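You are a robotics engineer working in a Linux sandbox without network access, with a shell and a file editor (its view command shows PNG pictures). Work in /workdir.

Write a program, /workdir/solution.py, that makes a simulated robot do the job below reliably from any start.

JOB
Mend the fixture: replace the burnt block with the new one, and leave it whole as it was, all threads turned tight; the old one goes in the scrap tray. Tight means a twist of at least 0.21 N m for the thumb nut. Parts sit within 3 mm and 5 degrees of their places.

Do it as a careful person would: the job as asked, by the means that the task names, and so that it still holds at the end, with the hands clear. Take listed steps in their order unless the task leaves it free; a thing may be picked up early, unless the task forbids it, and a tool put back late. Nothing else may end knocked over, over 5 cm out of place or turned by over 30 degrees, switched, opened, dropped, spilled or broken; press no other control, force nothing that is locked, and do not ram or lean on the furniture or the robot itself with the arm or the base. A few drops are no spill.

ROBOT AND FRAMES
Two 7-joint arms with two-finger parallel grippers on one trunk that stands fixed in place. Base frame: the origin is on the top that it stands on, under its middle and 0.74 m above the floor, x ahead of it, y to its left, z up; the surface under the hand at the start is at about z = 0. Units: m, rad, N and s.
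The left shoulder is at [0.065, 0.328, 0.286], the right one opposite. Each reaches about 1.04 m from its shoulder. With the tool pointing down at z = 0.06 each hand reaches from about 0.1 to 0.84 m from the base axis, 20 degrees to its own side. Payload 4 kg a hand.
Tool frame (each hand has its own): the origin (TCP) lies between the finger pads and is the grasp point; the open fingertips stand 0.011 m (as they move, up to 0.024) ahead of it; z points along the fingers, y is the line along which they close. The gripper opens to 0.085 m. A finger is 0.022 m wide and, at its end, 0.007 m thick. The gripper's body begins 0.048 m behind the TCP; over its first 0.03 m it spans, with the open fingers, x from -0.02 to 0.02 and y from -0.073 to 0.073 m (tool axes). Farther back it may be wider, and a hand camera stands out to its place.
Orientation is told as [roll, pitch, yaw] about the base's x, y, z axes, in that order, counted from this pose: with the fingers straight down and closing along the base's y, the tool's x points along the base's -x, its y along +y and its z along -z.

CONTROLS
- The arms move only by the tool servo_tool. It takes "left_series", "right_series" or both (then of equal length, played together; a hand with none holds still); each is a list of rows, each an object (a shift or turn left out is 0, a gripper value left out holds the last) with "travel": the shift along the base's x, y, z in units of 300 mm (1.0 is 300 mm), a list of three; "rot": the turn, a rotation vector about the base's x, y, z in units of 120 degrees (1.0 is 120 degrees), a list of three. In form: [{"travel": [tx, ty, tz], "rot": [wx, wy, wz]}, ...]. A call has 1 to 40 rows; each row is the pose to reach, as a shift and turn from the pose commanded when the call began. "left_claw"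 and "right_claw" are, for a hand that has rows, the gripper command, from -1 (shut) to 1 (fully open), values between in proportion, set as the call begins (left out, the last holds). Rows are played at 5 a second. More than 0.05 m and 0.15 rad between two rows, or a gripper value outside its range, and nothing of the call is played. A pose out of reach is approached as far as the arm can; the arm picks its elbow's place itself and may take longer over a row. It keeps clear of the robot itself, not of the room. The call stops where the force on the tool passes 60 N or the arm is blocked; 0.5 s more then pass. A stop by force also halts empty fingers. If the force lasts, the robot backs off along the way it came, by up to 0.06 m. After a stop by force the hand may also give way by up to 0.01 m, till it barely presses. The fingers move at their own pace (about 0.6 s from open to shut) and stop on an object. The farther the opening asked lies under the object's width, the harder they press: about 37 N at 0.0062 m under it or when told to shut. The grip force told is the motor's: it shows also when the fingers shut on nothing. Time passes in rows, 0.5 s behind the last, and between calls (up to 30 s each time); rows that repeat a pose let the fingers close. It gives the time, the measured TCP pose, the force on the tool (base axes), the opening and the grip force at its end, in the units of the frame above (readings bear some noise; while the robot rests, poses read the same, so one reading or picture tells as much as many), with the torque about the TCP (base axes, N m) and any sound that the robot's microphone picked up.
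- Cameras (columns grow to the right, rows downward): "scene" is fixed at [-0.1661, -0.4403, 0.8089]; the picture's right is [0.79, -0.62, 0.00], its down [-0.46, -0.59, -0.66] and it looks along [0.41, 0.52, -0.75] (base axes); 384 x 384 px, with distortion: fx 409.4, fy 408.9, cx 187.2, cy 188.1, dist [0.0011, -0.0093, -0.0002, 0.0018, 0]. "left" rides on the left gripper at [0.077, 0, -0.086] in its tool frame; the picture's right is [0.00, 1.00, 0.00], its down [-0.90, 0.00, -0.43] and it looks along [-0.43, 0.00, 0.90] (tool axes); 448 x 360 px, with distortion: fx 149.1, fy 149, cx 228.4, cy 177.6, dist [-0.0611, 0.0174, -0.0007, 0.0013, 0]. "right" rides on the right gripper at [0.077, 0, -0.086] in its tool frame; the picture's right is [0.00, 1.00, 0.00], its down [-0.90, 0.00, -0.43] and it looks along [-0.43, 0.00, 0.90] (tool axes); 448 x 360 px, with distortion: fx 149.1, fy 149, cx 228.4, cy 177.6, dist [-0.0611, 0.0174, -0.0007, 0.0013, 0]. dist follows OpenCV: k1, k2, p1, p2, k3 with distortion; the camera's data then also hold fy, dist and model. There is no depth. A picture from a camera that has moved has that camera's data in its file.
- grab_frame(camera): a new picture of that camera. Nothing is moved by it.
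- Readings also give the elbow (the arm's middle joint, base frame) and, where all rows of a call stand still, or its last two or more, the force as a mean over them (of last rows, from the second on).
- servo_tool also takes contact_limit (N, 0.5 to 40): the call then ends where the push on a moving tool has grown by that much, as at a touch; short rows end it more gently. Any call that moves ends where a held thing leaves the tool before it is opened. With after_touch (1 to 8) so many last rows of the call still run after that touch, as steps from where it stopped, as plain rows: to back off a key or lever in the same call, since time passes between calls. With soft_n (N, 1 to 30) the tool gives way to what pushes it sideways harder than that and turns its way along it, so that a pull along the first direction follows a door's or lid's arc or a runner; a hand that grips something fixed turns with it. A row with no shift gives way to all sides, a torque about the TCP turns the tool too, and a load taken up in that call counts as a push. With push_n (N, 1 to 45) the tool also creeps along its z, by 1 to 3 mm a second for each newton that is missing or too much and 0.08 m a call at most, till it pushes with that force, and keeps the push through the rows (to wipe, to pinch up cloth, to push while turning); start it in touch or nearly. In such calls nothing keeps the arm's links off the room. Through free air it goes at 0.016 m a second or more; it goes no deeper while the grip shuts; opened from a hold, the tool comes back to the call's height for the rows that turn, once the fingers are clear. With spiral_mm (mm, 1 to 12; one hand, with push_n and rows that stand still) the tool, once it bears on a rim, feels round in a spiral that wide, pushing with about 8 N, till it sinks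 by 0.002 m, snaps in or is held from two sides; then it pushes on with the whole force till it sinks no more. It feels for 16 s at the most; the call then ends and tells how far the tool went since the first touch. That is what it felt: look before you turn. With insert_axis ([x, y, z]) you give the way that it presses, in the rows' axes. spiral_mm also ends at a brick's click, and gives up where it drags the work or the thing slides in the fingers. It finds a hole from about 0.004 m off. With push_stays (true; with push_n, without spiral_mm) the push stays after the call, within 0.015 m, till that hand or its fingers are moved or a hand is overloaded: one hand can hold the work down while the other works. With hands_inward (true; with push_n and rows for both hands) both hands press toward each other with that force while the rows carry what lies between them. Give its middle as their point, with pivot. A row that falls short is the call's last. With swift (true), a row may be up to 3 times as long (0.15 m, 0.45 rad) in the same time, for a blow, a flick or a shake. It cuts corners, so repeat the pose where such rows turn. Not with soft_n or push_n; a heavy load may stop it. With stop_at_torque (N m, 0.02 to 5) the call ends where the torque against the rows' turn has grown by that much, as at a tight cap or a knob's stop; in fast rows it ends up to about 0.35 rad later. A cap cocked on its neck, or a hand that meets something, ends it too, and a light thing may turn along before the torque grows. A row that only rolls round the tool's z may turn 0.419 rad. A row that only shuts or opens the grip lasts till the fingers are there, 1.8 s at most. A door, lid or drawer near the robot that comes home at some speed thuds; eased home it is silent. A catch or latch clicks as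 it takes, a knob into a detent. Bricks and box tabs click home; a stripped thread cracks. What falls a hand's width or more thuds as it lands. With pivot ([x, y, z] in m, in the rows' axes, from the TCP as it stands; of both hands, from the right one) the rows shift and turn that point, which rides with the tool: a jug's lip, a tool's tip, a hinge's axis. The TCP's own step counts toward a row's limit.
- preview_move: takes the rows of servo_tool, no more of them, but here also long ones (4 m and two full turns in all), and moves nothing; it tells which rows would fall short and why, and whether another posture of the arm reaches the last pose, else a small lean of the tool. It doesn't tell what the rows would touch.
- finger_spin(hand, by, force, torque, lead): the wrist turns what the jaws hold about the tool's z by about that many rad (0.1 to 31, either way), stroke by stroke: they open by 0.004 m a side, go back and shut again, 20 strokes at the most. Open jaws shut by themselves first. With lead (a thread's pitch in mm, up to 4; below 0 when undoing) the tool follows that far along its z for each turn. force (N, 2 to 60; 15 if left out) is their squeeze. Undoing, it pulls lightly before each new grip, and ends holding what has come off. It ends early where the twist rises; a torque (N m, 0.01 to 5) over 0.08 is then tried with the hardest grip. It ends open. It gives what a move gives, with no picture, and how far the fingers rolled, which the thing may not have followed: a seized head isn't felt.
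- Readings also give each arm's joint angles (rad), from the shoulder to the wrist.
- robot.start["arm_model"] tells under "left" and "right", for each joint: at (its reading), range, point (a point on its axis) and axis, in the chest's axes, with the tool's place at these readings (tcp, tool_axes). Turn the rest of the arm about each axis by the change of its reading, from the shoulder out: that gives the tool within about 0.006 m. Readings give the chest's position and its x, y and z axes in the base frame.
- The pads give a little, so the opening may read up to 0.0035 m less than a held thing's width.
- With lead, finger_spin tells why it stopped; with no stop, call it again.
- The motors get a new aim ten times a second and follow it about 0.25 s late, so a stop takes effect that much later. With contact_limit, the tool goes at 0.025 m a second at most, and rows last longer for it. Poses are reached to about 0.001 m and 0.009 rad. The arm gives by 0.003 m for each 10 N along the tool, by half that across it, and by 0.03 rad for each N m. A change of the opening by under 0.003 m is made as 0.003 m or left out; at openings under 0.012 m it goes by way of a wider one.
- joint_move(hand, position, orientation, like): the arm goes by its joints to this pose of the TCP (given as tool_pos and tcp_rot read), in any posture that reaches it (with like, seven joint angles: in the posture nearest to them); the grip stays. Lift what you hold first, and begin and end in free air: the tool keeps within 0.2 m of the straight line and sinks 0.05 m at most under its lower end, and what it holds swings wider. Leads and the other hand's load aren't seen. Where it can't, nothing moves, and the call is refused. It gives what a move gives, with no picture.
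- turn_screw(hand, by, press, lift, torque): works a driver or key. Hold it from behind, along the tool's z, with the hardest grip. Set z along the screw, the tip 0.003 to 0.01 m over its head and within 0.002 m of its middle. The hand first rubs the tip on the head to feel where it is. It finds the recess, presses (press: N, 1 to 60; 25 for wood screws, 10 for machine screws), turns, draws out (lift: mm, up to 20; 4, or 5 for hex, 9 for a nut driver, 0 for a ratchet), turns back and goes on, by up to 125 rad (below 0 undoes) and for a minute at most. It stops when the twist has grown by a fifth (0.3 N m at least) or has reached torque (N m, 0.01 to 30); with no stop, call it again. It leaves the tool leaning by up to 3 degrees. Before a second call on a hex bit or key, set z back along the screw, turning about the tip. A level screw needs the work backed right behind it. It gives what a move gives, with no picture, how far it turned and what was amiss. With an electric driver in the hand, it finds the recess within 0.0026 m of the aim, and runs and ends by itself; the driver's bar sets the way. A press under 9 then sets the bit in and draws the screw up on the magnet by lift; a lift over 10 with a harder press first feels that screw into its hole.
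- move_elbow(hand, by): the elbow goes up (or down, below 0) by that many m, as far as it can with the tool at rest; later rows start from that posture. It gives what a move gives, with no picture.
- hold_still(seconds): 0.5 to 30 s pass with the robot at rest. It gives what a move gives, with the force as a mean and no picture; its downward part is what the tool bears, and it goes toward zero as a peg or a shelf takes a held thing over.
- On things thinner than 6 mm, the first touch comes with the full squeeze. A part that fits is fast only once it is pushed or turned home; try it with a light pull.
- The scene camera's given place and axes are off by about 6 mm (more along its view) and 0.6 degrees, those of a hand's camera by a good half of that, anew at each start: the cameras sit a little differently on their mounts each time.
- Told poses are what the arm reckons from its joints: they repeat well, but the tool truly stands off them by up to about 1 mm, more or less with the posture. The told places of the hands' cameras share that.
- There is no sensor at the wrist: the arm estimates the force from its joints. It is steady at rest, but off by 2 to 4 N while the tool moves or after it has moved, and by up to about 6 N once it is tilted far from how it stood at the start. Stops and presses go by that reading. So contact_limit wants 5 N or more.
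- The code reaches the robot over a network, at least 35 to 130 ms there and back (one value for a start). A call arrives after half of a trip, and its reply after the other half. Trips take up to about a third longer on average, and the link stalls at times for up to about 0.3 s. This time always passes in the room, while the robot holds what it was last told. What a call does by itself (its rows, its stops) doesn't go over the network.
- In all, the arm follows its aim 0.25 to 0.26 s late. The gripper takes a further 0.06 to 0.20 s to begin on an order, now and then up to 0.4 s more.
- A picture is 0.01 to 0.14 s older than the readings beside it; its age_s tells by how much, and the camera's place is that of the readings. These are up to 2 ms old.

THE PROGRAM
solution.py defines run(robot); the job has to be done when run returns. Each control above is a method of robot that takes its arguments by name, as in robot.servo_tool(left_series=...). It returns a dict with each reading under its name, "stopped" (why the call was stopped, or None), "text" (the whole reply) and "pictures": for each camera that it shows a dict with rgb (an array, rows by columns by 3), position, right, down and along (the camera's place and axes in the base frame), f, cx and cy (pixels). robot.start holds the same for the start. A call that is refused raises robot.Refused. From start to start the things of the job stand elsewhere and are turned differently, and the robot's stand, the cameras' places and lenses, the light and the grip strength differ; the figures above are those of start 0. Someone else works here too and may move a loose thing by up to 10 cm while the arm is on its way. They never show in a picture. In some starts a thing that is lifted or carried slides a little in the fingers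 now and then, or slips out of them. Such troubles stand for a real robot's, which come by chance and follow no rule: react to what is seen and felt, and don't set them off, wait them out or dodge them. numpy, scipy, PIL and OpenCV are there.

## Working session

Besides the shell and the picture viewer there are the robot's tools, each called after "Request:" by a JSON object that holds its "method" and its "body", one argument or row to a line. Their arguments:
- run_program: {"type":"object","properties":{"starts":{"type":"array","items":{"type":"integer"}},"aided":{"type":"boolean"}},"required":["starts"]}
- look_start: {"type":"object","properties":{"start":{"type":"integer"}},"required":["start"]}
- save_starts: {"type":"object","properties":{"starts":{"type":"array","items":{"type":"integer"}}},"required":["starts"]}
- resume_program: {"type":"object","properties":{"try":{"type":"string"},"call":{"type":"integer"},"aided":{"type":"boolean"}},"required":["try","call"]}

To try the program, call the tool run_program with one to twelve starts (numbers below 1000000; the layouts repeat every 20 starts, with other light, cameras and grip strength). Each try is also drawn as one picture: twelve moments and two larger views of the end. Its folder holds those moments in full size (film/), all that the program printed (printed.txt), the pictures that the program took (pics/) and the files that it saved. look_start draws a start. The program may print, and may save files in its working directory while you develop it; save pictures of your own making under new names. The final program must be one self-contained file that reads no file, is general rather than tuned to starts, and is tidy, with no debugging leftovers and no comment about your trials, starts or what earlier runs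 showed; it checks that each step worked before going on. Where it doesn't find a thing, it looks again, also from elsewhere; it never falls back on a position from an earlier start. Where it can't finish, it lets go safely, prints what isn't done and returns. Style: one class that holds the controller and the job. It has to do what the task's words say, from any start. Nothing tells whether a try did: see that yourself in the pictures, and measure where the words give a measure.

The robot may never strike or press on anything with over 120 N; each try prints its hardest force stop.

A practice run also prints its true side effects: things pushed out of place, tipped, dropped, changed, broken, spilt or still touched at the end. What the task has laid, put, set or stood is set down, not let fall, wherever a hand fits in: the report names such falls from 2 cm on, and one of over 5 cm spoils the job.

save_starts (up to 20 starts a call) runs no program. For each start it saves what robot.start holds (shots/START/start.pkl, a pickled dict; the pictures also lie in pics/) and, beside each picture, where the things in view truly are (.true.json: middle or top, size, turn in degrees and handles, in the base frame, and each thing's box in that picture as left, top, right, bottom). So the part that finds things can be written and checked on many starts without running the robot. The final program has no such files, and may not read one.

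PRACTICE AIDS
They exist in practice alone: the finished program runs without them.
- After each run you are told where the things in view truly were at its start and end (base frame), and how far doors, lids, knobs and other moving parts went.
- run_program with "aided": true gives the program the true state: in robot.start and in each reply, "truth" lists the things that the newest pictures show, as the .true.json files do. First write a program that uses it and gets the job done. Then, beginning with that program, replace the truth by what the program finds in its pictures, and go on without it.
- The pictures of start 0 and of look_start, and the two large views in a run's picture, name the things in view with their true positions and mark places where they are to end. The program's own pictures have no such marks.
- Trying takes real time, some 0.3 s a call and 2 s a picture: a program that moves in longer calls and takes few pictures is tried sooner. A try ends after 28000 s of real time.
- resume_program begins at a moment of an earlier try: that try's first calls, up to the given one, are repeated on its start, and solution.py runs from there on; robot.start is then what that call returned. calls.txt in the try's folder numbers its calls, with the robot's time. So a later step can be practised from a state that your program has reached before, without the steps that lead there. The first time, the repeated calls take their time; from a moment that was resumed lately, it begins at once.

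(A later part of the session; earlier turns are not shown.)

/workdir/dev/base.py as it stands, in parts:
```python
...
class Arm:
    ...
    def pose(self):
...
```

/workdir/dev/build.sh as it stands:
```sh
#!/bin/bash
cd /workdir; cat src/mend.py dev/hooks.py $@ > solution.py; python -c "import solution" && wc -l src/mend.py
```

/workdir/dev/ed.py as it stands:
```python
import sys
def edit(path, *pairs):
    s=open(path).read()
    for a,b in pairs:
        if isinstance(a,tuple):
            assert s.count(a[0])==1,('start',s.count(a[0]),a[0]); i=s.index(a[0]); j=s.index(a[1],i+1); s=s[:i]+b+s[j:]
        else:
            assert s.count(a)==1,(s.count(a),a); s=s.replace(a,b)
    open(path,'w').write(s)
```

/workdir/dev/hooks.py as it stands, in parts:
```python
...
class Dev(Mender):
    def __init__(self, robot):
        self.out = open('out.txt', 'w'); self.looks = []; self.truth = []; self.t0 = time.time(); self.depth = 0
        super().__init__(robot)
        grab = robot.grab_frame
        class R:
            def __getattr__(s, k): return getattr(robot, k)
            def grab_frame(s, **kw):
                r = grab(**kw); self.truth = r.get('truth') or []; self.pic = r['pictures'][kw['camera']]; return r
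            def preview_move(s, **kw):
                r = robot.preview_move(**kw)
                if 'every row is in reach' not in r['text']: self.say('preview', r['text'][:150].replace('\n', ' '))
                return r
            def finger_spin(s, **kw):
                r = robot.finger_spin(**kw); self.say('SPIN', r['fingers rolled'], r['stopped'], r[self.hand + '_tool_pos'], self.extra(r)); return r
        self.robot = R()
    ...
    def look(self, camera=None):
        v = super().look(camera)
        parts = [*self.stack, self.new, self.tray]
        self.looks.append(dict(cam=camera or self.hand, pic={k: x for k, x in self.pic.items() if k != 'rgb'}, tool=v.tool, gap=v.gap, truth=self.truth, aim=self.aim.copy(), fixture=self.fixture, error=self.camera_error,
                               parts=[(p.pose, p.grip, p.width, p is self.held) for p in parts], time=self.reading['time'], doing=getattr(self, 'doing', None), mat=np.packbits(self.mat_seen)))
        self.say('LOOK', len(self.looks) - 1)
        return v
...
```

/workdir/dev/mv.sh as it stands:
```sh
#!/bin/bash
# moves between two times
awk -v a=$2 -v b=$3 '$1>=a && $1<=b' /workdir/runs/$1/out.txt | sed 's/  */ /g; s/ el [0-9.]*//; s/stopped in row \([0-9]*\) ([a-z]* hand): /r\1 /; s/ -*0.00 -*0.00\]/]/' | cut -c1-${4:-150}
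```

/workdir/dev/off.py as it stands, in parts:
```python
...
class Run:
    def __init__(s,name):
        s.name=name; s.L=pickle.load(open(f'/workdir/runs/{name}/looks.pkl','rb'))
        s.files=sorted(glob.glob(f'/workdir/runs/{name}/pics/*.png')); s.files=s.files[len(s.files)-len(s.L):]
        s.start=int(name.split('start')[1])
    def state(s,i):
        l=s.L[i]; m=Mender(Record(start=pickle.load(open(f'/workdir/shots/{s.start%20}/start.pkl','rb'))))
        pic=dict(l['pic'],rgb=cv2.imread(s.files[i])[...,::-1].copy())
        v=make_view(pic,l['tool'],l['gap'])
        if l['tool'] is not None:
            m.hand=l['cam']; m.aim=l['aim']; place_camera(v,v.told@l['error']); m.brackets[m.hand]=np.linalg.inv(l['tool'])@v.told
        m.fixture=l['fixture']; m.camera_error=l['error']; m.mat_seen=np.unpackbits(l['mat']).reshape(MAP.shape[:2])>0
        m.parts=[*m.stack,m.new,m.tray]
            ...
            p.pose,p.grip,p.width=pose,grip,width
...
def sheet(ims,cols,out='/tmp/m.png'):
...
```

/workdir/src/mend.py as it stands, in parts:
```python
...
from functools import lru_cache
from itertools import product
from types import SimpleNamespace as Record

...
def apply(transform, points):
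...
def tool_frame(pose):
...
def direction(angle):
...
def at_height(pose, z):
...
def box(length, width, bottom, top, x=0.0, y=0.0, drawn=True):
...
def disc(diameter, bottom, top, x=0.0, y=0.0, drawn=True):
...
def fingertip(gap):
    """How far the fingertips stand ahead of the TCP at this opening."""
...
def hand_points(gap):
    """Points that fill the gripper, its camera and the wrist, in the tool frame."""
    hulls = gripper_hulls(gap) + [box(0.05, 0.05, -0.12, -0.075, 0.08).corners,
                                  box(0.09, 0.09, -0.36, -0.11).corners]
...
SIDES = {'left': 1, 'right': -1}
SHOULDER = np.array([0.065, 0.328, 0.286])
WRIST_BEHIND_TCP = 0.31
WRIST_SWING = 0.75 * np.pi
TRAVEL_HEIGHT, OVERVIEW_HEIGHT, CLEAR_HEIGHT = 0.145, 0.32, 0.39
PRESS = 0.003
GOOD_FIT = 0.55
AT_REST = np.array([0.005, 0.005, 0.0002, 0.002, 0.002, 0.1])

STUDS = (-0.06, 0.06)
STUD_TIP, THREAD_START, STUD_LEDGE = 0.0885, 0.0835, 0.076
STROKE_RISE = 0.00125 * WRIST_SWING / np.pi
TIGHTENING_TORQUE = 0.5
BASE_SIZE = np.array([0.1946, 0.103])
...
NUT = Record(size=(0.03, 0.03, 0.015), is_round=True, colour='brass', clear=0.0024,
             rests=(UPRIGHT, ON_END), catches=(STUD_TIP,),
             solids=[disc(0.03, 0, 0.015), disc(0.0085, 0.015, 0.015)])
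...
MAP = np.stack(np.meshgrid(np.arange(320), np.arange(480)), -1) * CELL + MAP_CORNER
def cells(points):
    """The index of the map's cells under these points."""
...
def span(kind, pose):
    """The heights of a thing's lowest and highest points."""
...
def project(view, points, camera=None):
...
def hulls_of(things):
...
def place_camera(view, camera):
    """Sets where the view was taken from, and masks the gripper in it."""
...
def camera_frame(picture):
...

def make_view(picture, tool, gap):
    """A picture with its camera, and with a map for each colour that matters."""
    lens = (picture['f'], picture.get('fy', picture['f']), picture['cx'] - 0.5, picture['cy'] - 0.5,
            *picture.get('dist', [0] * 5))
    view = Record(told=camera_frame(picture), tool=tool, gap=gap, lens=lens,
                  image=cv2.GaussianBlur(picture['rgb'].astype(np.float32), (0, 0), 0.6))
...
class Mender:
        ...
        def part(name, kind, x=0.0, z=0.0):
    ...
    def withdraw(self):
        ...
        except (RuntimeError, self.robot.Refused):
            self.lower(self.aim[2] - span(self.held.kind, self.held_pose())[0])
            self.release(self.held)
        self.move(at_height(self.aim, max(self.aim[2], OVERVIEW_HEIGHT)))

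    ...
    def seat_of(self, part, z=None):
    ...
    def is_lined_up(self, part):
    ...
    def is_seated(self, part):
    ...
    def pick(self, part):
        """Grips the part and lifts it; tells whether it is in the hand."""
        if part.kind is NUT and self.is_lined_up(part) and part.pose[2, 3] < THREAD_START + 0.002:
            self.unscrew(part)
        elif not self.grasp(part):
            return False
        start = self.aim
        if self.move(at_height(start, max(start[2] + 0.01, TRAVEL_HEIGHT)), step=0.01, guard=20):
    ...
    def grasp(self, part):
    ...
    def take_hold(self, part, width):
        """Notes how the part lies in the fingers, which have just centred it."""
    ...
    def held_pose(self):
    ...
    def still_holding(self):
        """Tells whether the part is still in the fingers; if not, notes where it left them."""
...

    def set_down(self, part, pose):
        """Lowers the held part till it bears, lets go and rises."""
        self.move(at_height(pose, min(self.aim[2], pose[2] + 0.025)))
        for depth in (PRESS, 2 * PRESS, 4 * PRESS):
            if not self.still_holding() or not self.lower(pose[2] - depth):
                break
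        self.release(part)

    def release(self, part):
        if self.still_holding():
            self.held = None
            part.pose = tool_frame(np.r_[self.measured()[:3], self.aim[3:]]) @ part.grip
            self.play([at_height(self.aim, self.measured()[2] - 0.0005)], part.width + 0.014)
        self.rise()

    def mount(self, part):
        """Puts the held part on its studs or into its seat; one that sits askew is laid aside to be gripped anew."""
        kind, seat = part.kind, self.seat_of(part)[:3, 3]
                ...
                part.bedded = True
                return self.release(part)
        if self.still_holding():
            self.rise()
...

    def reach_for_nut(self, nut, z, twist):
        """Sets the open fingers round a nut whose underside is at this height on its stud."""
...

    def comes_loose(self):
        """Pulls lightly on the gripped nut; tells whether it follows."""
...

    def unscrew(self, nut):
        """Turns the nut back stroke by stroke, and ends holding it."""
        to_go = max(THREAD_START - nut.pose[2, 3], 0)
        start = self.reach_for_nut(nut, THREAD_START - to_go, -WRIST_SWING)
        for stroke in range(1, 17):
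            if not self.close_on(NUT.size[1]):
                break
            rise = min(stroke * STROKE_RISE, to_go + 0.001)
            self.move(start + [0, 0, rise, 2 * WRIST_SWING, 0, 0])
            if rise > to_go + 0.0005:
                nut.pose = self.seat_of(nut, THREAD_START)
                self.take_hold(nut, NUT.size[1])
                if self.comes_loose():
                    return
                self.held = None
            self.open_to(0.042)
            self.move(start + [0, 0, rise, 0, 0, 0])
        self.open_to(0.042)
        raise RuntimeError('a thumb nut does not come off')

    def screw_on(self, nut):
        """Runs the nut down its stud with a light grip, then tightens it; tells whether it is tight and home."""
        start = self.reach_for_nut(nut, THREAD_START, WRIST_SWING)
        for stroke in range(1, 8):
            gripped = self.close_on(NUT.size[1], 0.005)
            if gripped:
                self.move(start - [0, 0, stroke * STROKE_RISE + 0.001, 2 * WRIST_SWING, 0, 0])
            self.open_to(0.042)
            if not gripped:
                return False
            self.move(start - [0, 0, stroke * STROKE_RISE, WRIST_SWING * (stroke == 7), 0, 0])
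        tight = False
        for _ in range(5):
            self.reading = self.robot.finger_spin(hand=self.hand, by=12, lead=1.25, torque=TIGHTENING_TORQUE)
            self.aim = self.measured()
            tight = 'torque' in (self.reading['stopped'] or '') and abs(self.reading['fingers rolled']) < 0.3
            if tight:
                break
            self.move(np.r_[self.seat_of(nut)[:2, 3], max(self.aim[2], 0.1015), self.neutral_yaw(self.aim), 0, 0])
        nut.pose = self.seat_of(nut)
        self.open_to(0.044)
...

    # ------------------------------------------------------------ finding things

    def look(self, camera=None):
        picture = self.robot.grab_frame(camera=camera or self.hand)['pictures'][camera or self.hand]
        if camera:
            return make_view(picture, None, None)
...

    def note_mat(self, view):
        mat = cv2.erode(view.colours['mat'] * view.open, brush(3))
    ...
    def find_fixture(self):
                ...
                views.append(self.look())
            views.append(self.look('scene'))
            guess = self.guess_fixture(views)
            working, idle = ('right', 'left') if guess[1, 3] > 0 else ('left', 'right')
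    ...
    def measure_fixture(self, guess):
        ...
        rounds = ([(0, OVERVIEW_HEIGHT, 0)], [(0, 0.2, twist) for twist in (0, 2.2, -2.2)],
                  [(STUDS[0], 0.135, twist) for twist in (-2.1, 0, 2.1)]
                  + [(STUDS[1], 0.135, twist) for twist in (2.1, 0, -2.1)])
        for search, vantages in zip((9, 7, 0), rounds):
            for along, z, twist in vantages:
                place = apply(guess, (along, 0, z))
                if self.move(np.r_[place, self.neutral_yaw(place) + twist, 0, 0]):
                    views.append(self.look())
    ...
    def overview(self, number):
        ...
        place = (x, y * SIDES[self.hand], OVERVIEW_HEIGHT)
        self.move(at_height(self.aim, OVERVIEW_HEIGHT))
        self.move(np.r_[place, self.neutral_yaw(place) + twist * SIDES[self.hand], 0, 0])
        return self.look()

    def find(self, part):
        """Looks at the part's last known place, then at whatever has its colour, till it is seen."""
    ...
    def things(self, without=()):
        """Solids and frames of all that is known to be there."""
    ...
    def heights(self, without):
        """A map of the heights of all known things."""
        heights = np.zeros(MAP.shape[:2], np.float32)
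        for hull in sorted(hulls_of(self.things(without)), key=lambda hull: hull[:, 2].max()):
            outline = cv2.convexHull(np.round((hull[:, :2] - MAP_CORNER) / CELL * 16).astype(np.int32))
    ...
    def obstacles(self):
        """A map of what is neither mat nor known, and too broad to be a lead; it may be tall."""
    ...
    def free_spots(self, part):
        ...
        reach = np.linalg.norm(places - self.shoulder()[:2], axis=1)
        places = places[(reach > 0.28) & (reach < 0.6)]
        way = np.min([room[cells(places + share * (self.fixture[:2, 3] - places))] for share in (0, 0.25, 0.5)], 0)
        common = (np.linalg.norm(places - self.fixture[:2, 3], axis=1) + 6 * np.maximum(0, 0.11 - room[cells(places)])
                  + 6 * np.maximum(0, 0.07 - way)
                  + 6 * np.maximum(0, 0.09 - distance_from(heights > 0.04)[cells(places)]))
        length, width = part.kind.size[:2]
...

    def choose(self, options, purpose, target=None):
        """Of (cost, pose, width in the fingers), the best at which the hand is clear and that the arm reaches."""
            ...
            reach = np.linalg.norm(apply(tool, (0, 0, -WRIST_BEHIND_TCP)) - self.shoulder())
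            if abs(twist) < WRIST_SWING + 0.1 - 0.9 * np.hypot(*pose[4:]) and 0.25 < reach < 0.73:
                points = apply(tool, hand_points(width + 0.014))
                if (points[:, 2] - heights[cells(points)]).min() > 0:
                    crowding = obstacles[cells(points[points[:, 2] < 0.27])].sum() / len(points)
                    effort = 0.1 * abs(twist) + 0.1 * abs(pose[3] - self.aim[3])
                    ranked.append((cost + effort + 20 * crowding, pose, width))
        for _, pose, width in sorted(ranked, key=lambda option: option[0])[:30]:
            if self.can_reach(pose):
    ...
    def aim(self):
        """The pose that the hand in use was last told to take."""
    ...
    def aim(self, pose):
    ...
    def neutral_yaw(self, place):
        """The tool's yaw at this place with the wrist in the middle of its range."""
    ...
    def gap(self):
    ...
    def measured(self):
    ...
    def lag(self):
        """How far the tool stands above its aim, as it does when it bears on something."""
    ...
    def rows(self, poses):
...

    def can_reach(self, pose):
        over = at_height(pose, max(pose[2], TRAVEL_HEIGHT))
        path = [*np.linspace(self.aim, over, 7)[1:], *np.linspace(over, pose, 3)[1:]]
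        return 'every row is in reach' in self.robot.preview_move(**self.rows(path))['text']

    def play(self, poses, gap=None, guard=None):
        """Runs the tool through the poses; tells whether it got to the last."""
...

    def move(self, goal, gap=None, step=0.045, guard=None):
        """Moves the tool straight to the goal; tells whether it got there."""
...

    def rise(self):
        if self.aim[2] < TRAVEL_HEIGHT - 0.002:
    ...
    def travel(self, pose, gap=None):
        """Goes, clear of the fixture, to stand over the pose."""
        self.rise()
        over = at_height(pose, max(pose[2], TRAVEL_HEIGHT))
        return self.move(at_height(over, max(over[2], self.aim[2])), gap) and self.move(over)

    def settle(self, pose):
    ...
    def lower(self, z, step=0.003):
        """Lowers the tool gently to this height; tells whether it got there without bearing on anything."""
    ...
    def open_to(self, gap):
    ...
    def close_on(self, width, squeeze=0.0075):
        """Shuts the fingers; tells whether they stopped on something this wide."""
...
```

```bash
cd /workdir && grep "PARK\|SCAN" runs/019_start13/out.txt; grep -m3 preview runs/019_start13/out.txt; cat > /tmp/a.py <<'E'
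import sys; sys.path.insert(0,'/workdir/dev')
from off import *
R=Run('019_start13')
sheet([cv2.resize(cv2.imread(f)[...,::-1],(420,380)) for f in R.files[0::2]+R.files[1::2]],3)
E
python /tmp/a.py
```

```text
  16.4  PARK (0.25, 0.62, 0.42) [0.0891, 0.351, 0.705] [-0.449, 0.075, 0.609, 1.431, -0.044, 1.649, 0.052]
  19.5  SCAN [0.155, 0.24] ...............AAAAAAAAA..... column at twist 0.97
  19.5  SCAN [0.105, 0.19] .............AAAAAAA......... column at twist 0.39
  19.5  SCAN [0.205, 0.29] .....................AAA..... column at twist 1.52
  19.5  SCAN [0.125, 0.227] ........BBBBAAAAAAAAAAABBBBB. column at twist 0.67
  42.9  PARK (0.1, 0.85, 0.42) [0.1431, 0.5549, 0.6311] [-1.189, 0.597, 0.792, 0.77, -0.436, 1.899, 0.232]
  45.9  SCAN [0.155, 0.24] ..............AAAAAAAAAA..... column at twist 0.97
  45.9  SCAN [0.105, 0.19] ..............AAAA........... column at twist 0.39
  45.9  SCAN [0.205, 0.29] ....................AAAA..... column at twist 1.52
  45.9  SCAN [0.125, 0.227] ........BBBBAAAAAAAAAAABBBBB. column at twist 0.67
  69.3  PARK (0.4, 0.7, 0.42) [0.236, 0.4431, 0.651] [-0.539, 0.51, 0.623, 0.876, -0.297, 1.827, 0.182]
  72.3  SCAN [0.155, 0.24] ...............AAAAAAAAA..... column at twist 0.97
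  72.3  SCAN [0.105, 0.19] .............AAAAAA.......... column at twist 0.39
  72.3  SCAN [0.205, 0.29] .....................AAA..... column at twist 1.52
  72.3  SCAN [0.125, 0.227] ........BBBBAAAAAAAAAAABBBBB. column at twist 0.67
```

View /tmp/m.png

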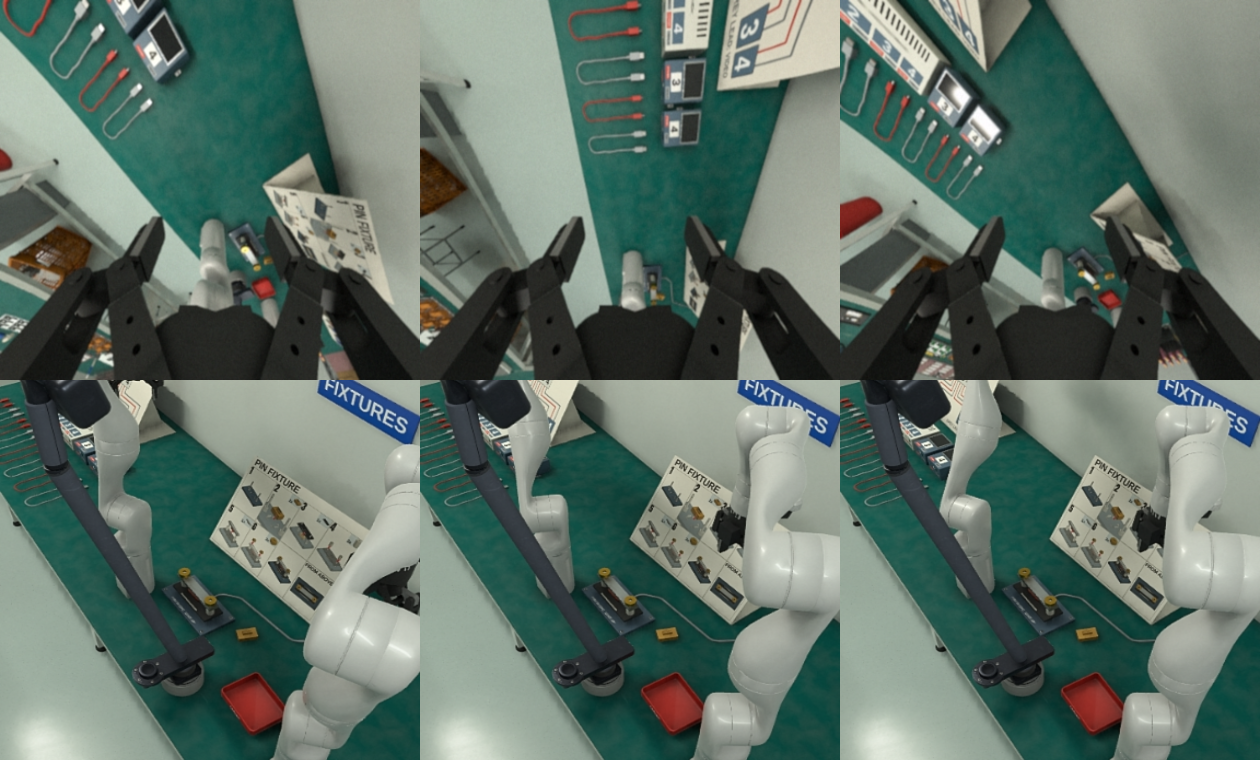

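```bash
cd /workdir && cat > /tmp/a.py <<'E'
import sys; sys.path.insert(0,'/workdir/dev')
from off import *
def draw(v,sc=2.2):
    im=cv2.resize(np.clip(v.image,0,255).astype(np.uint8),None,fx=sc,fy=sc,interpolation=cv2.INTER_CUBIC)
    for c,r,zs in (((0,0),0.02,(0.1,0.2,0.3,0.4)),((0,0),0.045,(0,0.05)),((0.06,0.33),0.05,(0,0.1,0.2,0.3)),((0.06,-0.33),0.05,(0,0.1,0.2,0.3))):
        for z in zs:
            p=np.c_[np.array(c)+r*direction(np.arange(40)*np.pi/20).T,np.full(40,z)]
            if ((p-v.camera[:3,3])@v.camera[:3,2]).min()<0.03: continue
            cv2.polylines(im,[np.round((project(v,p)+.5)*sc).astype(np.int32)],True,(255,0,255),1)
    return im[:790,:840]
R=Run('019_start13'); m,v,l=R.state(1); a=draw(v)
R=Run('018_start12'); m,v,l=R.state(9); b=draw(v)
sheet([a,b],2)
E
python /tmp/a.py
```

```text
(no output)
```

View /tmp/m.png

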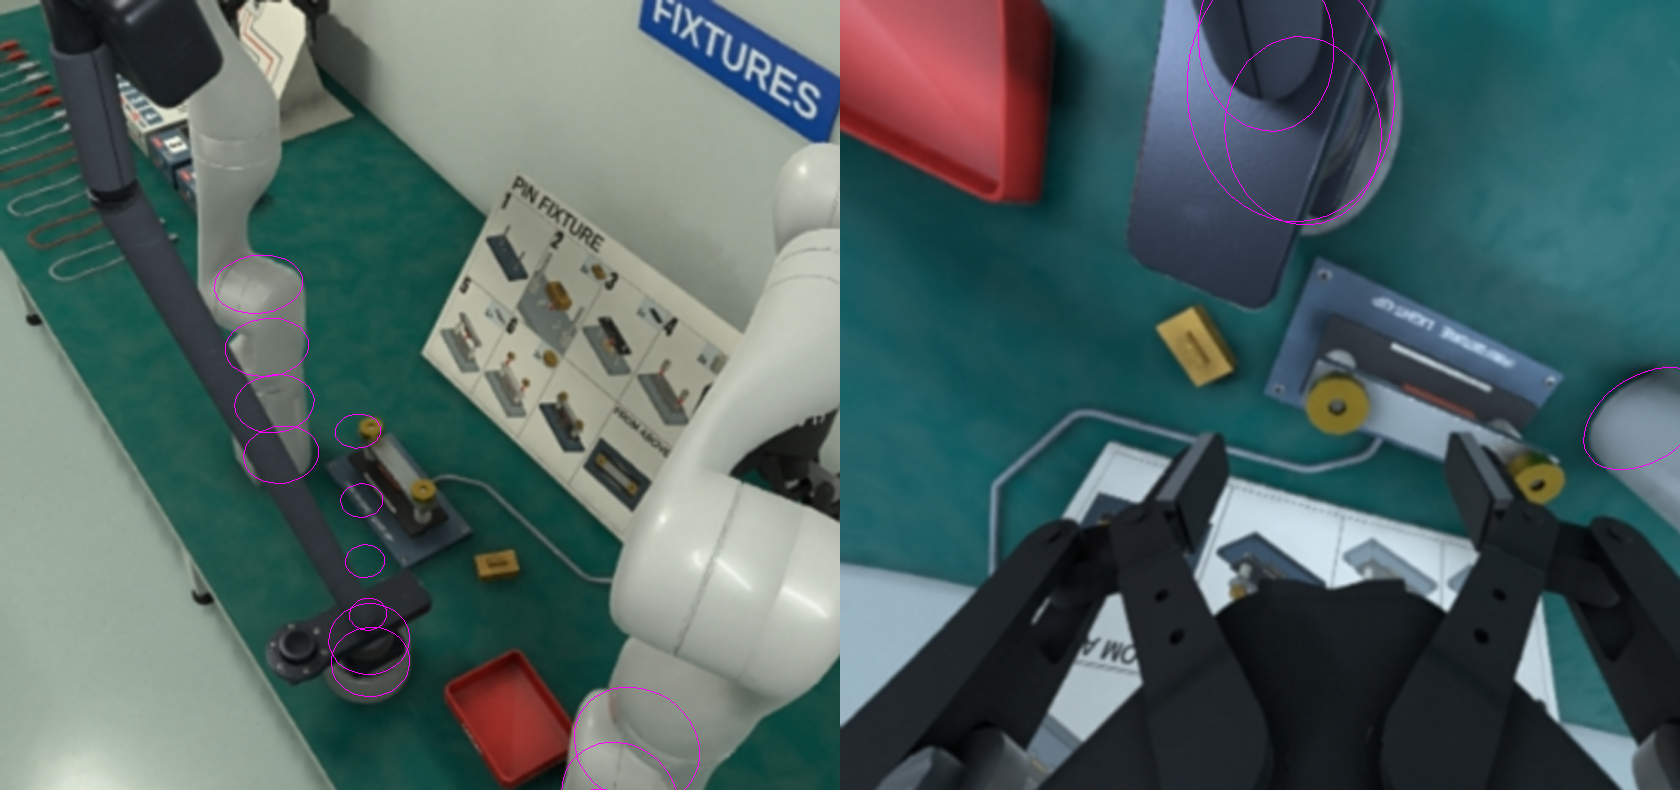

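```bash
cd /workdir && dev/mv.sh 018_start12 760 840 200; grep -rh "strokes" runs/0*/printed.txt runs/0*/out.txt 2>/dev/null | head -10 | cut -c1-300; grep -h finger_spin runs/018_start12/calls.txt | head; ls runs | head -30
```

```text
 760.0 . 13 to [106.3 70.3 105.3] [0.68] err [0.7 0.7 0.0] [-1 -3 -3] F [-1 -1 0] gap [42.0] q7 1.396 
 760.9 . 1 to [106.3 70.3 105.3] [0.68] err [-0.5 0.4 0.1] [1 -2 -1] F [-0 -0 1] gap [27.6] q7 1.395 
 765.2 . 13 to [106.3 70.3 103.3] [-4.03] err [-1.7 0.3 0.9] [-7 7 -1] F [-3 -4 1] gap [27.6] q7 -1.583 
 766.5 . 1 to [106.3 70.3 103.3] [-4.03] err [-1.6 0.7 1.1] [-7 9 0] F [-0 0 -0] gap [42.0] q7 -1.583 
 770.9 . 13 to [106.3 70.3 104.3] [0.68] err [0.5 0.5 0.6] [-0 -1 2] F [-2 -0 -0] gap [42.0] q7 1.426 
 771.8 . 1 to [106.3 70.3 104.3] [0.68] err [0.2 0.8 0.7] [-2 -1 2] F [-2 0 -0] gap [27.6] q7 1.426 
 776.1 . 13 to [106.3 70.3 102.4] [-4.03] err [-2.0 0.6 1.1] [-6 6 0] F [-4 -3 1] gap [27.6] q7 -1.583 
 777.9 . 1 to [106.3 70.3 102.4] [-4.03] err [-2.1 0.9 1.2] [-14 9 0] F [-1 1 -1] gap [42.0] q7 -1.592 
 782.2 . 13 to [106.3 70.3 103.4] [0.68] err [0.7 0.5 0.1] [-0 -6 -0] F [0 0 0] gap [42.0] q7 1.407 
 783.2 . 1 to [106.3 70.3 103.4] [0.68] err [0.4 0.9 0.2] [-1 -5 1] F [1 3 0] gap [27.6] q7 1.405 
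 787.5 . 13 to [106.3 70.3 101.5] [-4.03] err [-2.0 1.0 0.7] [-5 9 0] F [-3 -3 1] gap [27.6] q7 -1.623 
 789.2 . 1 to [106.3 70.3 101.5] [-4.03] err [-2.0 1.1 0.8] [-15 9 1] F [1 -1 1] gap [42.0] q7 -1.634 
 791.6 . 7 to [106.3 70.3 102.5] [-1.67] err [0.1 0.7 1.0] [2 5 -1] F [-1 -1 1] gap [42.0] q7 -0.557 
 791.6 SPIN 5.742 the twist at the wrist rose to the torque asked for [0.105, 0.07, 0.1013] 
 825.3 . 14 to [106.3 70.3 101.5] [-1.67] err [-0.2 -0.0 0.2] [-5 4 2] F [-0 -0 -0] gap [41.6] q7 -0.293 
 825.3 SPIN 0.035 the twist at the wrist rose to the torque asked for [0.1053, 0.0704, 0.1009] 
 837.8 . 1 to [105.3 70.4 100.9] [-1.87] err [0.0 0.0 0.0] [0 0 0] F [-1 -0 -0] gap [42.8] q7 -0.447 
 837.8 > find thumb nut
 839.0 . 3 to [105.3 70.4 145.0] [-1.87] err [-0.1 -0.2 0.2] [0 2 -1] F [-1 -0 -0] gap [42.8] q7 -0.405 
 839.0 LOOK 60
 839.0 fit thumb nut 0.97 at [106.1 70.1 76.0] moved [-0.2 -0.3 -0.0] E [1.1 0.1 0.5] yaw -0.0 tilt 0/0
 839.0 > put_on thumb nut
 839.0 > find thumb nut
    {'by': -3.14, 'lead': -2.0, 'torque': 0.6, 'force': 30} ['fingers rolled: 0.0', 'strokes: 0', 'stopped: the jaws are shut, and hold nothing'] ['stopped', 'text', 'fingers rolled', 'strokes', 'truth', 'pictures']
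    {'by': -3.14, 'lead': -2.0, 'torque': 0.6, 'force': 30} ['fingers rolled: 0.0', 'strokes: 0', 'stopped: the jaws are shut, and hold nothing'] ['stopped', 'text', 'fingers rolled', 'strokes', 'truth', 'pictures']
    {'by': -3.14, 'lead': -2.0, 'torque': 0.6, 'force': 30} ['fingers rolled: 0.0', 'strokes: 0', 'stopped: the jaws are shut, and hold nothing'] ['stopped', 'text', 'fingers rolled', 'strokes', 'truth', 'pictures']
    {'by': -3.14, 'lead': -2.0, 'torque': 0.6, 'force': 30} ['fingers rolled: 0.0', 'strokes: 0', 'stopped: the jaws are shut, and hold nothing'] ['stopped', 'text', 'fingers rolled', 'strokes', 'truth', 'pictures']
    {'by': -3.14, 'lead': -2.0, 'torque': 0.6, 'force': 30} ['fingers rolled: 0.0', 'strokes: 0', 'stopped: the jaws are shut, and hold nothing'] ['stopped', 'text', 'fingers rolled', 'strokes', 'truth', 'pictures']
    {'by': -3.14, 'lead': -2.0, 'torque': 0.6, 'force': 30} ['fingers rolled: 0.0', 'strokes: 0', 'stopped: the jaws are shut, and hold nothing'] ['stopped', 'text', 'fingers rolled', 'strokes', 'truth', 'pictures']
    {'by': -3.14, 'lead': -2.0, 'torque': 0.6, 'force': 30} ['fingers rolled: -3.142', 'strokes: 2'] ['stopped', 'text', 'fingers rolled', 'strokes', 'truth', 'pictures']
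    {'by': -3.14, 'lead': -2.0, 'torque': 0.6, 'force': 30} ['fingers rolled: -3.142', 'strokes: 2'] ['stopped', 'text', 'fingers rolled', 'strokes', 'truth', 'pictures']
    {'by': -3.14, 'lead': -2.0, 'torque': 0.6, 'force': 30} ['fingers rolled: -3.142', 'strokes: 2'] ['stopped', 'text', 'fingers rolled', 'strokes', 'truth', 'pictures']
    {'by': -3.14, 'lead': -2.0, 'torque': 0.6, 'force': 30} ['fingers rolled: -3.142', 'strokes: 2'] ['stopped', 'text', 'fingers rolled', 'strokes', 'truth', 'pictures']
453 822.0 s finger_spin
455 837.1 s finger_spin
002_start0
003_start0
004_start0
005_start0
006_start0
007_start0
008_start0
009_start0
010_start0
011_start0
012_start0
013_start0
013_start20
014_start0
014_start1
014_start12
014_start15
015_start0
016_start0
016_start1
016_start11
016_start12
016_start15
016_start17
016_start19
016_start2
016_start3
016_start5
016_start7
016_start9
```

```bash
cd /workdir && cp src/mend.py src/mend_018.py && cat > /tmp/e.py <<'E'
import sys; sys.path.insert(0,'/workdir/dev')
from ed import edit
edit('/workdir/src/mend.py',
("from itertools import product\n", "from itertools import groupby, product\n"),
("box(0.05, 0.05, -0.12, -0.075, 0.08).corners", "box(0.05, 0.09, -0.12, -0.075, 0.08).corners"),
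("""WRIST_BEHIND_TCP = 0.31
""", """WRIST_BEHIND_TCP = 0.31
# The left arm's column, and the mast with its foot; then the circles outside which a hand can turn freely.
POSTS = [disc(0.13, 0, 0.7, 0.06, 0.33), box(0.13, 0.05, 0, 0.7, -0.045), box(0.19, 0.055, 0, 0.125, -0.025),
         disc(0.1, 0, 0.1)]
ROUND_POSTS = (((0.06, 0.33), 0.19), ((-0.02, 0), 0.15))
"""),
("STROKE_RISE = 0.00125 * WRIST_SWING / np.pi\n", "PITCH, THREAD_TURNS = 0.00125, 6\n"),
("""def make_view(picture, tool, gap):
    \"\"\"A picture with its camera, and with a map for each colour that matters.\"\"\"""", """def make_view(picture, camera, tool=None, gap=None):
    \"\"\"A picture with its camera, and with a map for each colour that matters.\"\"\""""),
("view = Record(told=camera_frame(picture), tool=tool", "view = Record(told=camera, tool=tool"),
("""            self.lower(self.aim[2] - span(self.held.kind, self.held_pose())[0])
            self.release(self.held)
""", """            self.set_down(self.held, at_height(self.aim, self.aim[2] - span(self.held.kind, self.held_pose())[0]))
"""),
("""        if part.kind is NUT and self.is_lined_up(part) and part.pose[2, 3] < THREAD_START + 0.002:
            self.unscrew(part)
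        elif not self.grasp(part):
            return False
""", """        threaded = part.kind is NUT and self.is_lined_up(part) and part.pose[2, 3] < THREAD_START + 0.002
        if not (self.unscrew(part) if threaded else self.grasp(part)):
            return False
"""),
(("    def set_down(self, part, pose):", "    def mount(self, part):"), '''    def set_down(self, part, pose):
        """Lowers the held part till it bears, lets go and rises."""
        self.move(at_height(pose, min(self.aim[2], pose[2] + 0.05)))
        self.lower(min(self.aim[2], pose[2] + 0.01), step=0.006)
        for depth in (PRESS, 2 * PRESS, 4 * PRESS):
            if not self.still_holding() or self.lag() > PRESS / 2 or not self.lower(pose[2] - depth):
                break
        self.release(part, pose)

    def release(self, part, pose):
        """Lets go of the part, which rests where this tool pose was to bring it."""
        if self.still_holding():
            self.held, part.pose = None, tool_frame(pose) @ part.grip
            self.play([at_height(self.aim, self.measured()[2] - 0.0005)], part.width + 0.014)
        self.rise()

'''),
("                return self.release(part)\n", "                return self.release(part, pose)\n"),
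(("    def reach_for_nut(self, nut, z, twist):", "    def comes_loose(self):"), '''    def reach_for_nut(self, nut, z, sense):
        """Sets the open fingers round a nut whose underside is at this height on its stud.

        Returns the stroke that the hand has room for in this sense of turning, or 0 if it cannot get there.
        """
        place = self.seat_of(nut, z + NUT.clear + fingertip(NUT.size[1]))[:3, 3]
        yaws = self.neutral_yaw(place) + sense * np.linspace(-WRIST_SWING, WRIST_SWING, 33)
        heights = self.heights([nut])
        runs = groupby(yaws, lambda yaw: self.is_clear(np.r_[place, yaw, 0, 0], NUT.size[1], heights))
        widest = max((list(run) for is_clear, run in runs if is_clear), key=len, default=None)
        if widest and self.travel(np.r_[place, widest[0], 0, 0], 0.042) and self.lower(place[2], step=0.006):
            return widest[-1] - widest[0]
        return 0

'''),
(("    def unscrew(self, nut):", "    # ------------------------------------------------------------ finding things"), '''    def unscrew(self, nut):
        """Turns the nut back stroke by stroke; tells whether it ends holding it."""
        to_go = max(THREAD_START - nut.pose[2, 3], 0)
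        stroke = self.reach_for_nut(nut, THREAD_START - to_go, 1)
        start, turns = self.aim, 0
        while stroke and turns < 2 * THREAD_TURNS and self.close_on(NUT.size[1]):
            turns += stroke / (2 * np.pi)
            rise = min(turns * PITCH, to_go + 0.001)
            self.move(start + [0, 0, rise, stroke, 0, 0])
            if rise > to_go + 0.0005:
                nut.pose = self.seat_of(nut, THREAD_START)
                self.take_hold(nut, NUT.size[1])
                if self.comes_loose():
                    return True
                self.held = None
            self.open_to(0.042)
            self.move(start + [0, 0, rise, 0, 0, 0])
        self.open_to(0.042)
        return False

    def screw_on(self, nut):
        """Runs the nut down its stud with a light grip, then tightens it; tells whether it is tight and home."""
        stroke = self.reach_for_nut(nut, THREAD_START, -1)
        if not stroke:
            return False
        start, free_turns = self.aim, THREAD_TURNS - 0.75
        count = int(np.ceil(free_turns * 2 * np.pi / -stroke - 0.01))
        for drop in np.linspace(0, free_turns * PITCH, count + 1)[1:]:
            gripped = self.close_on(NUT.size[1], 0.005)
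            if gripped:
                self.move(start - [0, 0, drop + 0.001, free_turns * 2 * np.pi / count, 0, 0])
            self.open_to(0.042)
            if not gripped:
                return False
            self.move(start - [0, 0, drop, 0, 0, 0])
        tight = False
        for _ in range(5):
            self.move(at_height(start, max(self.aim[2], start[2] - THREAD_TURNS * PITCH)))
            self.reading = self.robot.finger_spin(hand=self.hand, by=12, lead=PITCH * 1000, torque=TIGHTENING_TORQUE)
            self.aim = self.measured()
            tight = 'torque' in (self.reading['stopped'] or '') and abs(self.reading['fingers rolled']) < 0.3
            if tight:
                break
        nut.pose = self.seat_of(nut)
        self.open_to(0.044)
        self.find(nut)
        return tight and self.is_seated(nut)

'''),
(("    def look(self, camera=None):", "    def note_mat(self, view):"), '''    def look(self):
        """A view from the hand's camera, placed by the same readings as the hand's moves are."""
        self.reading = self.robot.grab_frame(camera=self.hand)
        picture, bracket = self.reading['pictures'][self.hand], self.brackets[self.hand]
        tool = camera_frame(picture) @ np.linalg.inv(bracket)
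        tool[:3, 3] = self.measured()[:3]
        view = make_view(picture, tool @ bracket, tool, self.gap())
        place_camera(view, view.told @ self.camera_error)
        if self.fixture is not None:
            self.note_mat(view)
        return view

'''),
("            views.append(self.look('scene'))\n", """            picture = self.robot.grab_frame(camera='scene')['pictures']['scene']
            views.append(make_view(picture, camera_frame(picture)))
"""),
("""                  [(STUDS[0], 0.135, twist) for twist in (-2.1, 0, 2.1)]
                  + [(STUDS[1], 0.135, twist) for twist in (2.1, 0, -2.1)])""", """                  [(STUDS[0], TRAVEL_HEIGHT, twist) for twist in (-2.1, 0, 2.1)]
                  + [(STUDS[1], TRAVEL_HEIGHT, twist) for twist in (2.1, 0, -2.1)])"""),
("""                place = apply(guess, (along, 0, z))
                if self.move(np.r_[place, self.neutral_yaw(place) + twist, 0, 0]):""", """                place = self.off_posts(apply(guess, (along, 0, z)))
                if self.travel(np.r_[place, self.neutral_yaw(place) + twist, 0, 0]):"""),
("""        self.move(at_height(self.aim, OVERVIEW_HEIGHT))
        self.move(np.r_[place, self.neutral_yaw(place) + twist * SIDES[self.hand], 0, 0])
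""", """        self.travel(np.r_[place, self.neutral_yaw(place) + twist * SIDES[self.hand], 0, 0])
"""),
('''        """A map of the heights of all known things."""
        heights = np.zeros(MAP.shape[:2], np.float32)
        for hull in sorted(hulls_of(self.things(without)), key=lambda hull: hull[:, 2].max()):''', '''        """A map of the heights of all known things, and of the robot's posts."""
        heights = np.zeros(MAP.shape[:2], np.float32)
        posts = (POSTS, np.diag([1, -SIDES[self.hand], 1, 1]))
        for hull in sorted(hulls_of([posts, *self.things(without)]), key=lambda hull: hull[:, 2].max()):'''),
("""        places = places[(reach > 0.28) & (reach < 0.6)]
""", """        places = places[(reach > 0.28) & (reach < 0.6) & (places[:, 0] > 0)]
"""),
("""                  + 6 * np.maximum(0, 0.07 - way)
""", """                  + 6 * np.maximum(0, 0.07 - way) + 4 * np.linalg.norm(self.off_posts(places) - places, axis=1)
"""),
("""    def choose(self, options, purpose, target=None):""", '''    def off_posts(self, places):
        """Moves places or poses away from the robot's posts till the hand can turn freely there."""
        places = np.array(places, float)
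        for (x, y), radius in ROUND_POSTS:
            away = places[..., :2] - (x, -y * SIDES[self.hand])
            places[..., :2] += away * np.maximum(0, radius / np.linalg.norm(away, axis=-1, keepdims=True) - 1)
        return places

    @staticmethod
    def is_clear(pose, width, heights):
        """Tells whether the hand, opened for this width, is above all heights at the pose."""
        points = apply(tool_frame(pose), hand_points(width + 0.014))
        return (points[:, 2] > heights[cells(points)]).all()

    def choose(self, options, purpose, target=None):'''),
("""            if abs(twist) < WRIST_SWING + 0.1 - 0.9 * np.hypot(*pose[4:]) and 0.25 < reach < 0.73:
                points = apply(tool, hand_points(width + 0.014))
                if (points[:, 2] - heights[cells(points)]).min() > 0:
                    crowding = obstacles[cells(points[points[:, 2] < 0.27])].sum() / len(points)
                    effort = 0.1 * abs(twist) + 0.1 * abs(pose[3] - self.aim[3])
                    ranked.append((cost + effort + 20 * crowding, pose, width))
""", """            if (abs(twist) < WRIST_SWING + 0.1 - 0.9 * np.hypot(*pose[4:]) and 0.25 < reach < 0.73
                    and self.is_clear(pose, width, heights)):
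                points = apply(tool, hand_points(width + 0.014))
                crowding = obstacles[cells(points[points[:, 2] < 0.27])].sum() / len(points)
                effort = 0.1 * abs(twist) + 0.1 * abs(pose[3] - self.aim[3])
                ranked.append((cost + effort + 20 * crowding, pose, width))
"""),
("""    def can_reach(self, pose):
        over = at_height(pose, max(pose[2], TRAVEL_HEIGHT))
        path = [*np.linspace(self.aim, over, 7)[1:], *np.linspace(over, pose, 3)[1:]]
        return 'every row is in reach' in self.robot.preview_move(**self.rows(path))['text']
""", '''    def route(self, pose):
        """Waypoints from here to over the pose, clear of the fixture and round the robot's posts."""
        over = at_height(pose, max(pose[2], TRAVEL_HEIGHT))
        ends = [at_height(end, max(over[2], self.aim[2])) for end in (self.aim, over)]
        between = self.off_posts(np.linspace(*ends, 5)) if np.abs(ends[1] - ends[0]).max() > 0.02 else []
        return [ends[0], *between, ends[1], over]

    def can_reach(self, pose):
        return 'every row is in reach' in self.robot.preview_move(**self.rows([*self.route(pose), pose]))['text']
'''),
(("    def move(self, goal, gap=None, step=0.045, guard=None):", "    def rise(self):"), '''    def move(self, *goals, gap=None, step=0.045, guard=None):
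        """Moves the tool straight from goal to goal; tells whether it got to the last."""
        path = []
        for start, goal in zip((self.aim, *goals), goals):
            shift, turn = np.linalg.norm((goal - start)[:3]), abs(goal[3] - start[3])
            only_rolls = shift < 0.004 and np.abs(np.r_[goal[4:], start[4:]]).max() < 1e-6
            turn = turn / 0.4 if only_rolls else (turn + np.linalg.norm((goal - start)[4:])) / 0.14
            path += list(np.linspace(start, goal, int(np.ceil(max(shift / step, turn) - 1e-5)) + 1)[1:])
        if not path:
            return gap is None or self.play([self.aim], gap)
        pieces = np.array_split(path, len(path) // 39 + 1)
        return all(self.play([*piece, piece[-1]], gap, guard) for piece in pieces)

'''),
('''        """Goes, clear of the fixture, to stand over the pose."""
        self.rise()
        over = at_height(pose, max(pose[2], TRAVEL_HEIGHT))
        return self.move(at_height(over, max(over[2], self.aim[2])), gap) and self.move(over)
''', '''        """Goes to stand over the pose."""
        self.rise()
        return self.move(*self.route(pose), gap=gap)
'''),
)
edit('/workdir/dev/hooks.py',
("""    def look(self, camera=None):
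        v = super().look(camera)
""", """    def look(self, camera=None):
        v = super().look()
"""),
("tool=v.tool, gap=v.gap,", "tool=v.tool, told=v.told, gap=v.gap, n=self.grabs - 1,"),
("r = grab(**kw); self.truth", "r = grab(**kw); self.grabs += 1; self.truth"),
("self.depth = 0\n", "self.depth = 0; self.grabs = 0\n"),
)
edit('/workdir/dev/off.py',
("s.files=s.files[len(s.files)-len(s.L):]", "s.files=s.files[len(s.files)-s.L[-1]['n']-1:]; s.files=[s.files[l['n']] for l in s.L]"),
("v=make_view(pic,l['tool'],l['gap'])", "v=make_view(pic,l['told'],l['tool'],l['gap'])"),
)
E
python /tmp/e.py && dev/build.sh && ls runs/018_start12/pics | head -8; ls runs/018_start12/pics | tail -3; grep -n "self.move(.*, 0\.\|move(.*gap" src/mend.py | head
```

```text
1207 src/mend.py
000_left.json
000_left.png
000_right.json
000_right.png
000_scene.json
000_scene.png
005_right.json
005_right.png
526_right.png
541_right.json
541_right.png
1157:    def move(self, *goals, gap=None, step=0.045, guard=None):
1177:        return self.move(*self.route(pose), gap=gap)
```

```bash
cd /workdir && grep -c grab_frame runs/018_start12/calls.txt; ls runs/018_start12/pics/*.png | wc -l; grep -m3 grab_frame runs/018_start12/calls.txt; cat > /tmp/e.py <<'E'
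import sys; sys.path.insert(0,'/workdir/dev')
from ed import edit
edit('/workdir/dev/off.py',
("s.files=sorted(glob.glob(f'/workdir/runs/{name}/pics/*.png')); s.files=s.files[len(s.files)-s.L[-1]['n']-1:]; s.files=[s.files[l['n']] for l in s.L]",
 "calls=[int(l.split()[0]) for l in open(f'/workdir/runs/{name}/calls.txt') if 'grab_frame' in l]; s.files=[f\"/workdir/runs/{name}/pics/{calls[l['n']]:03d}_{l['cam']}.png\" for l in s.L]"))
E
python /tmp/e.py
```

```text
65
68
4 7.7 s grab_frame
6 13.2 s grab_frame
7 13.2 s grab_frame
```

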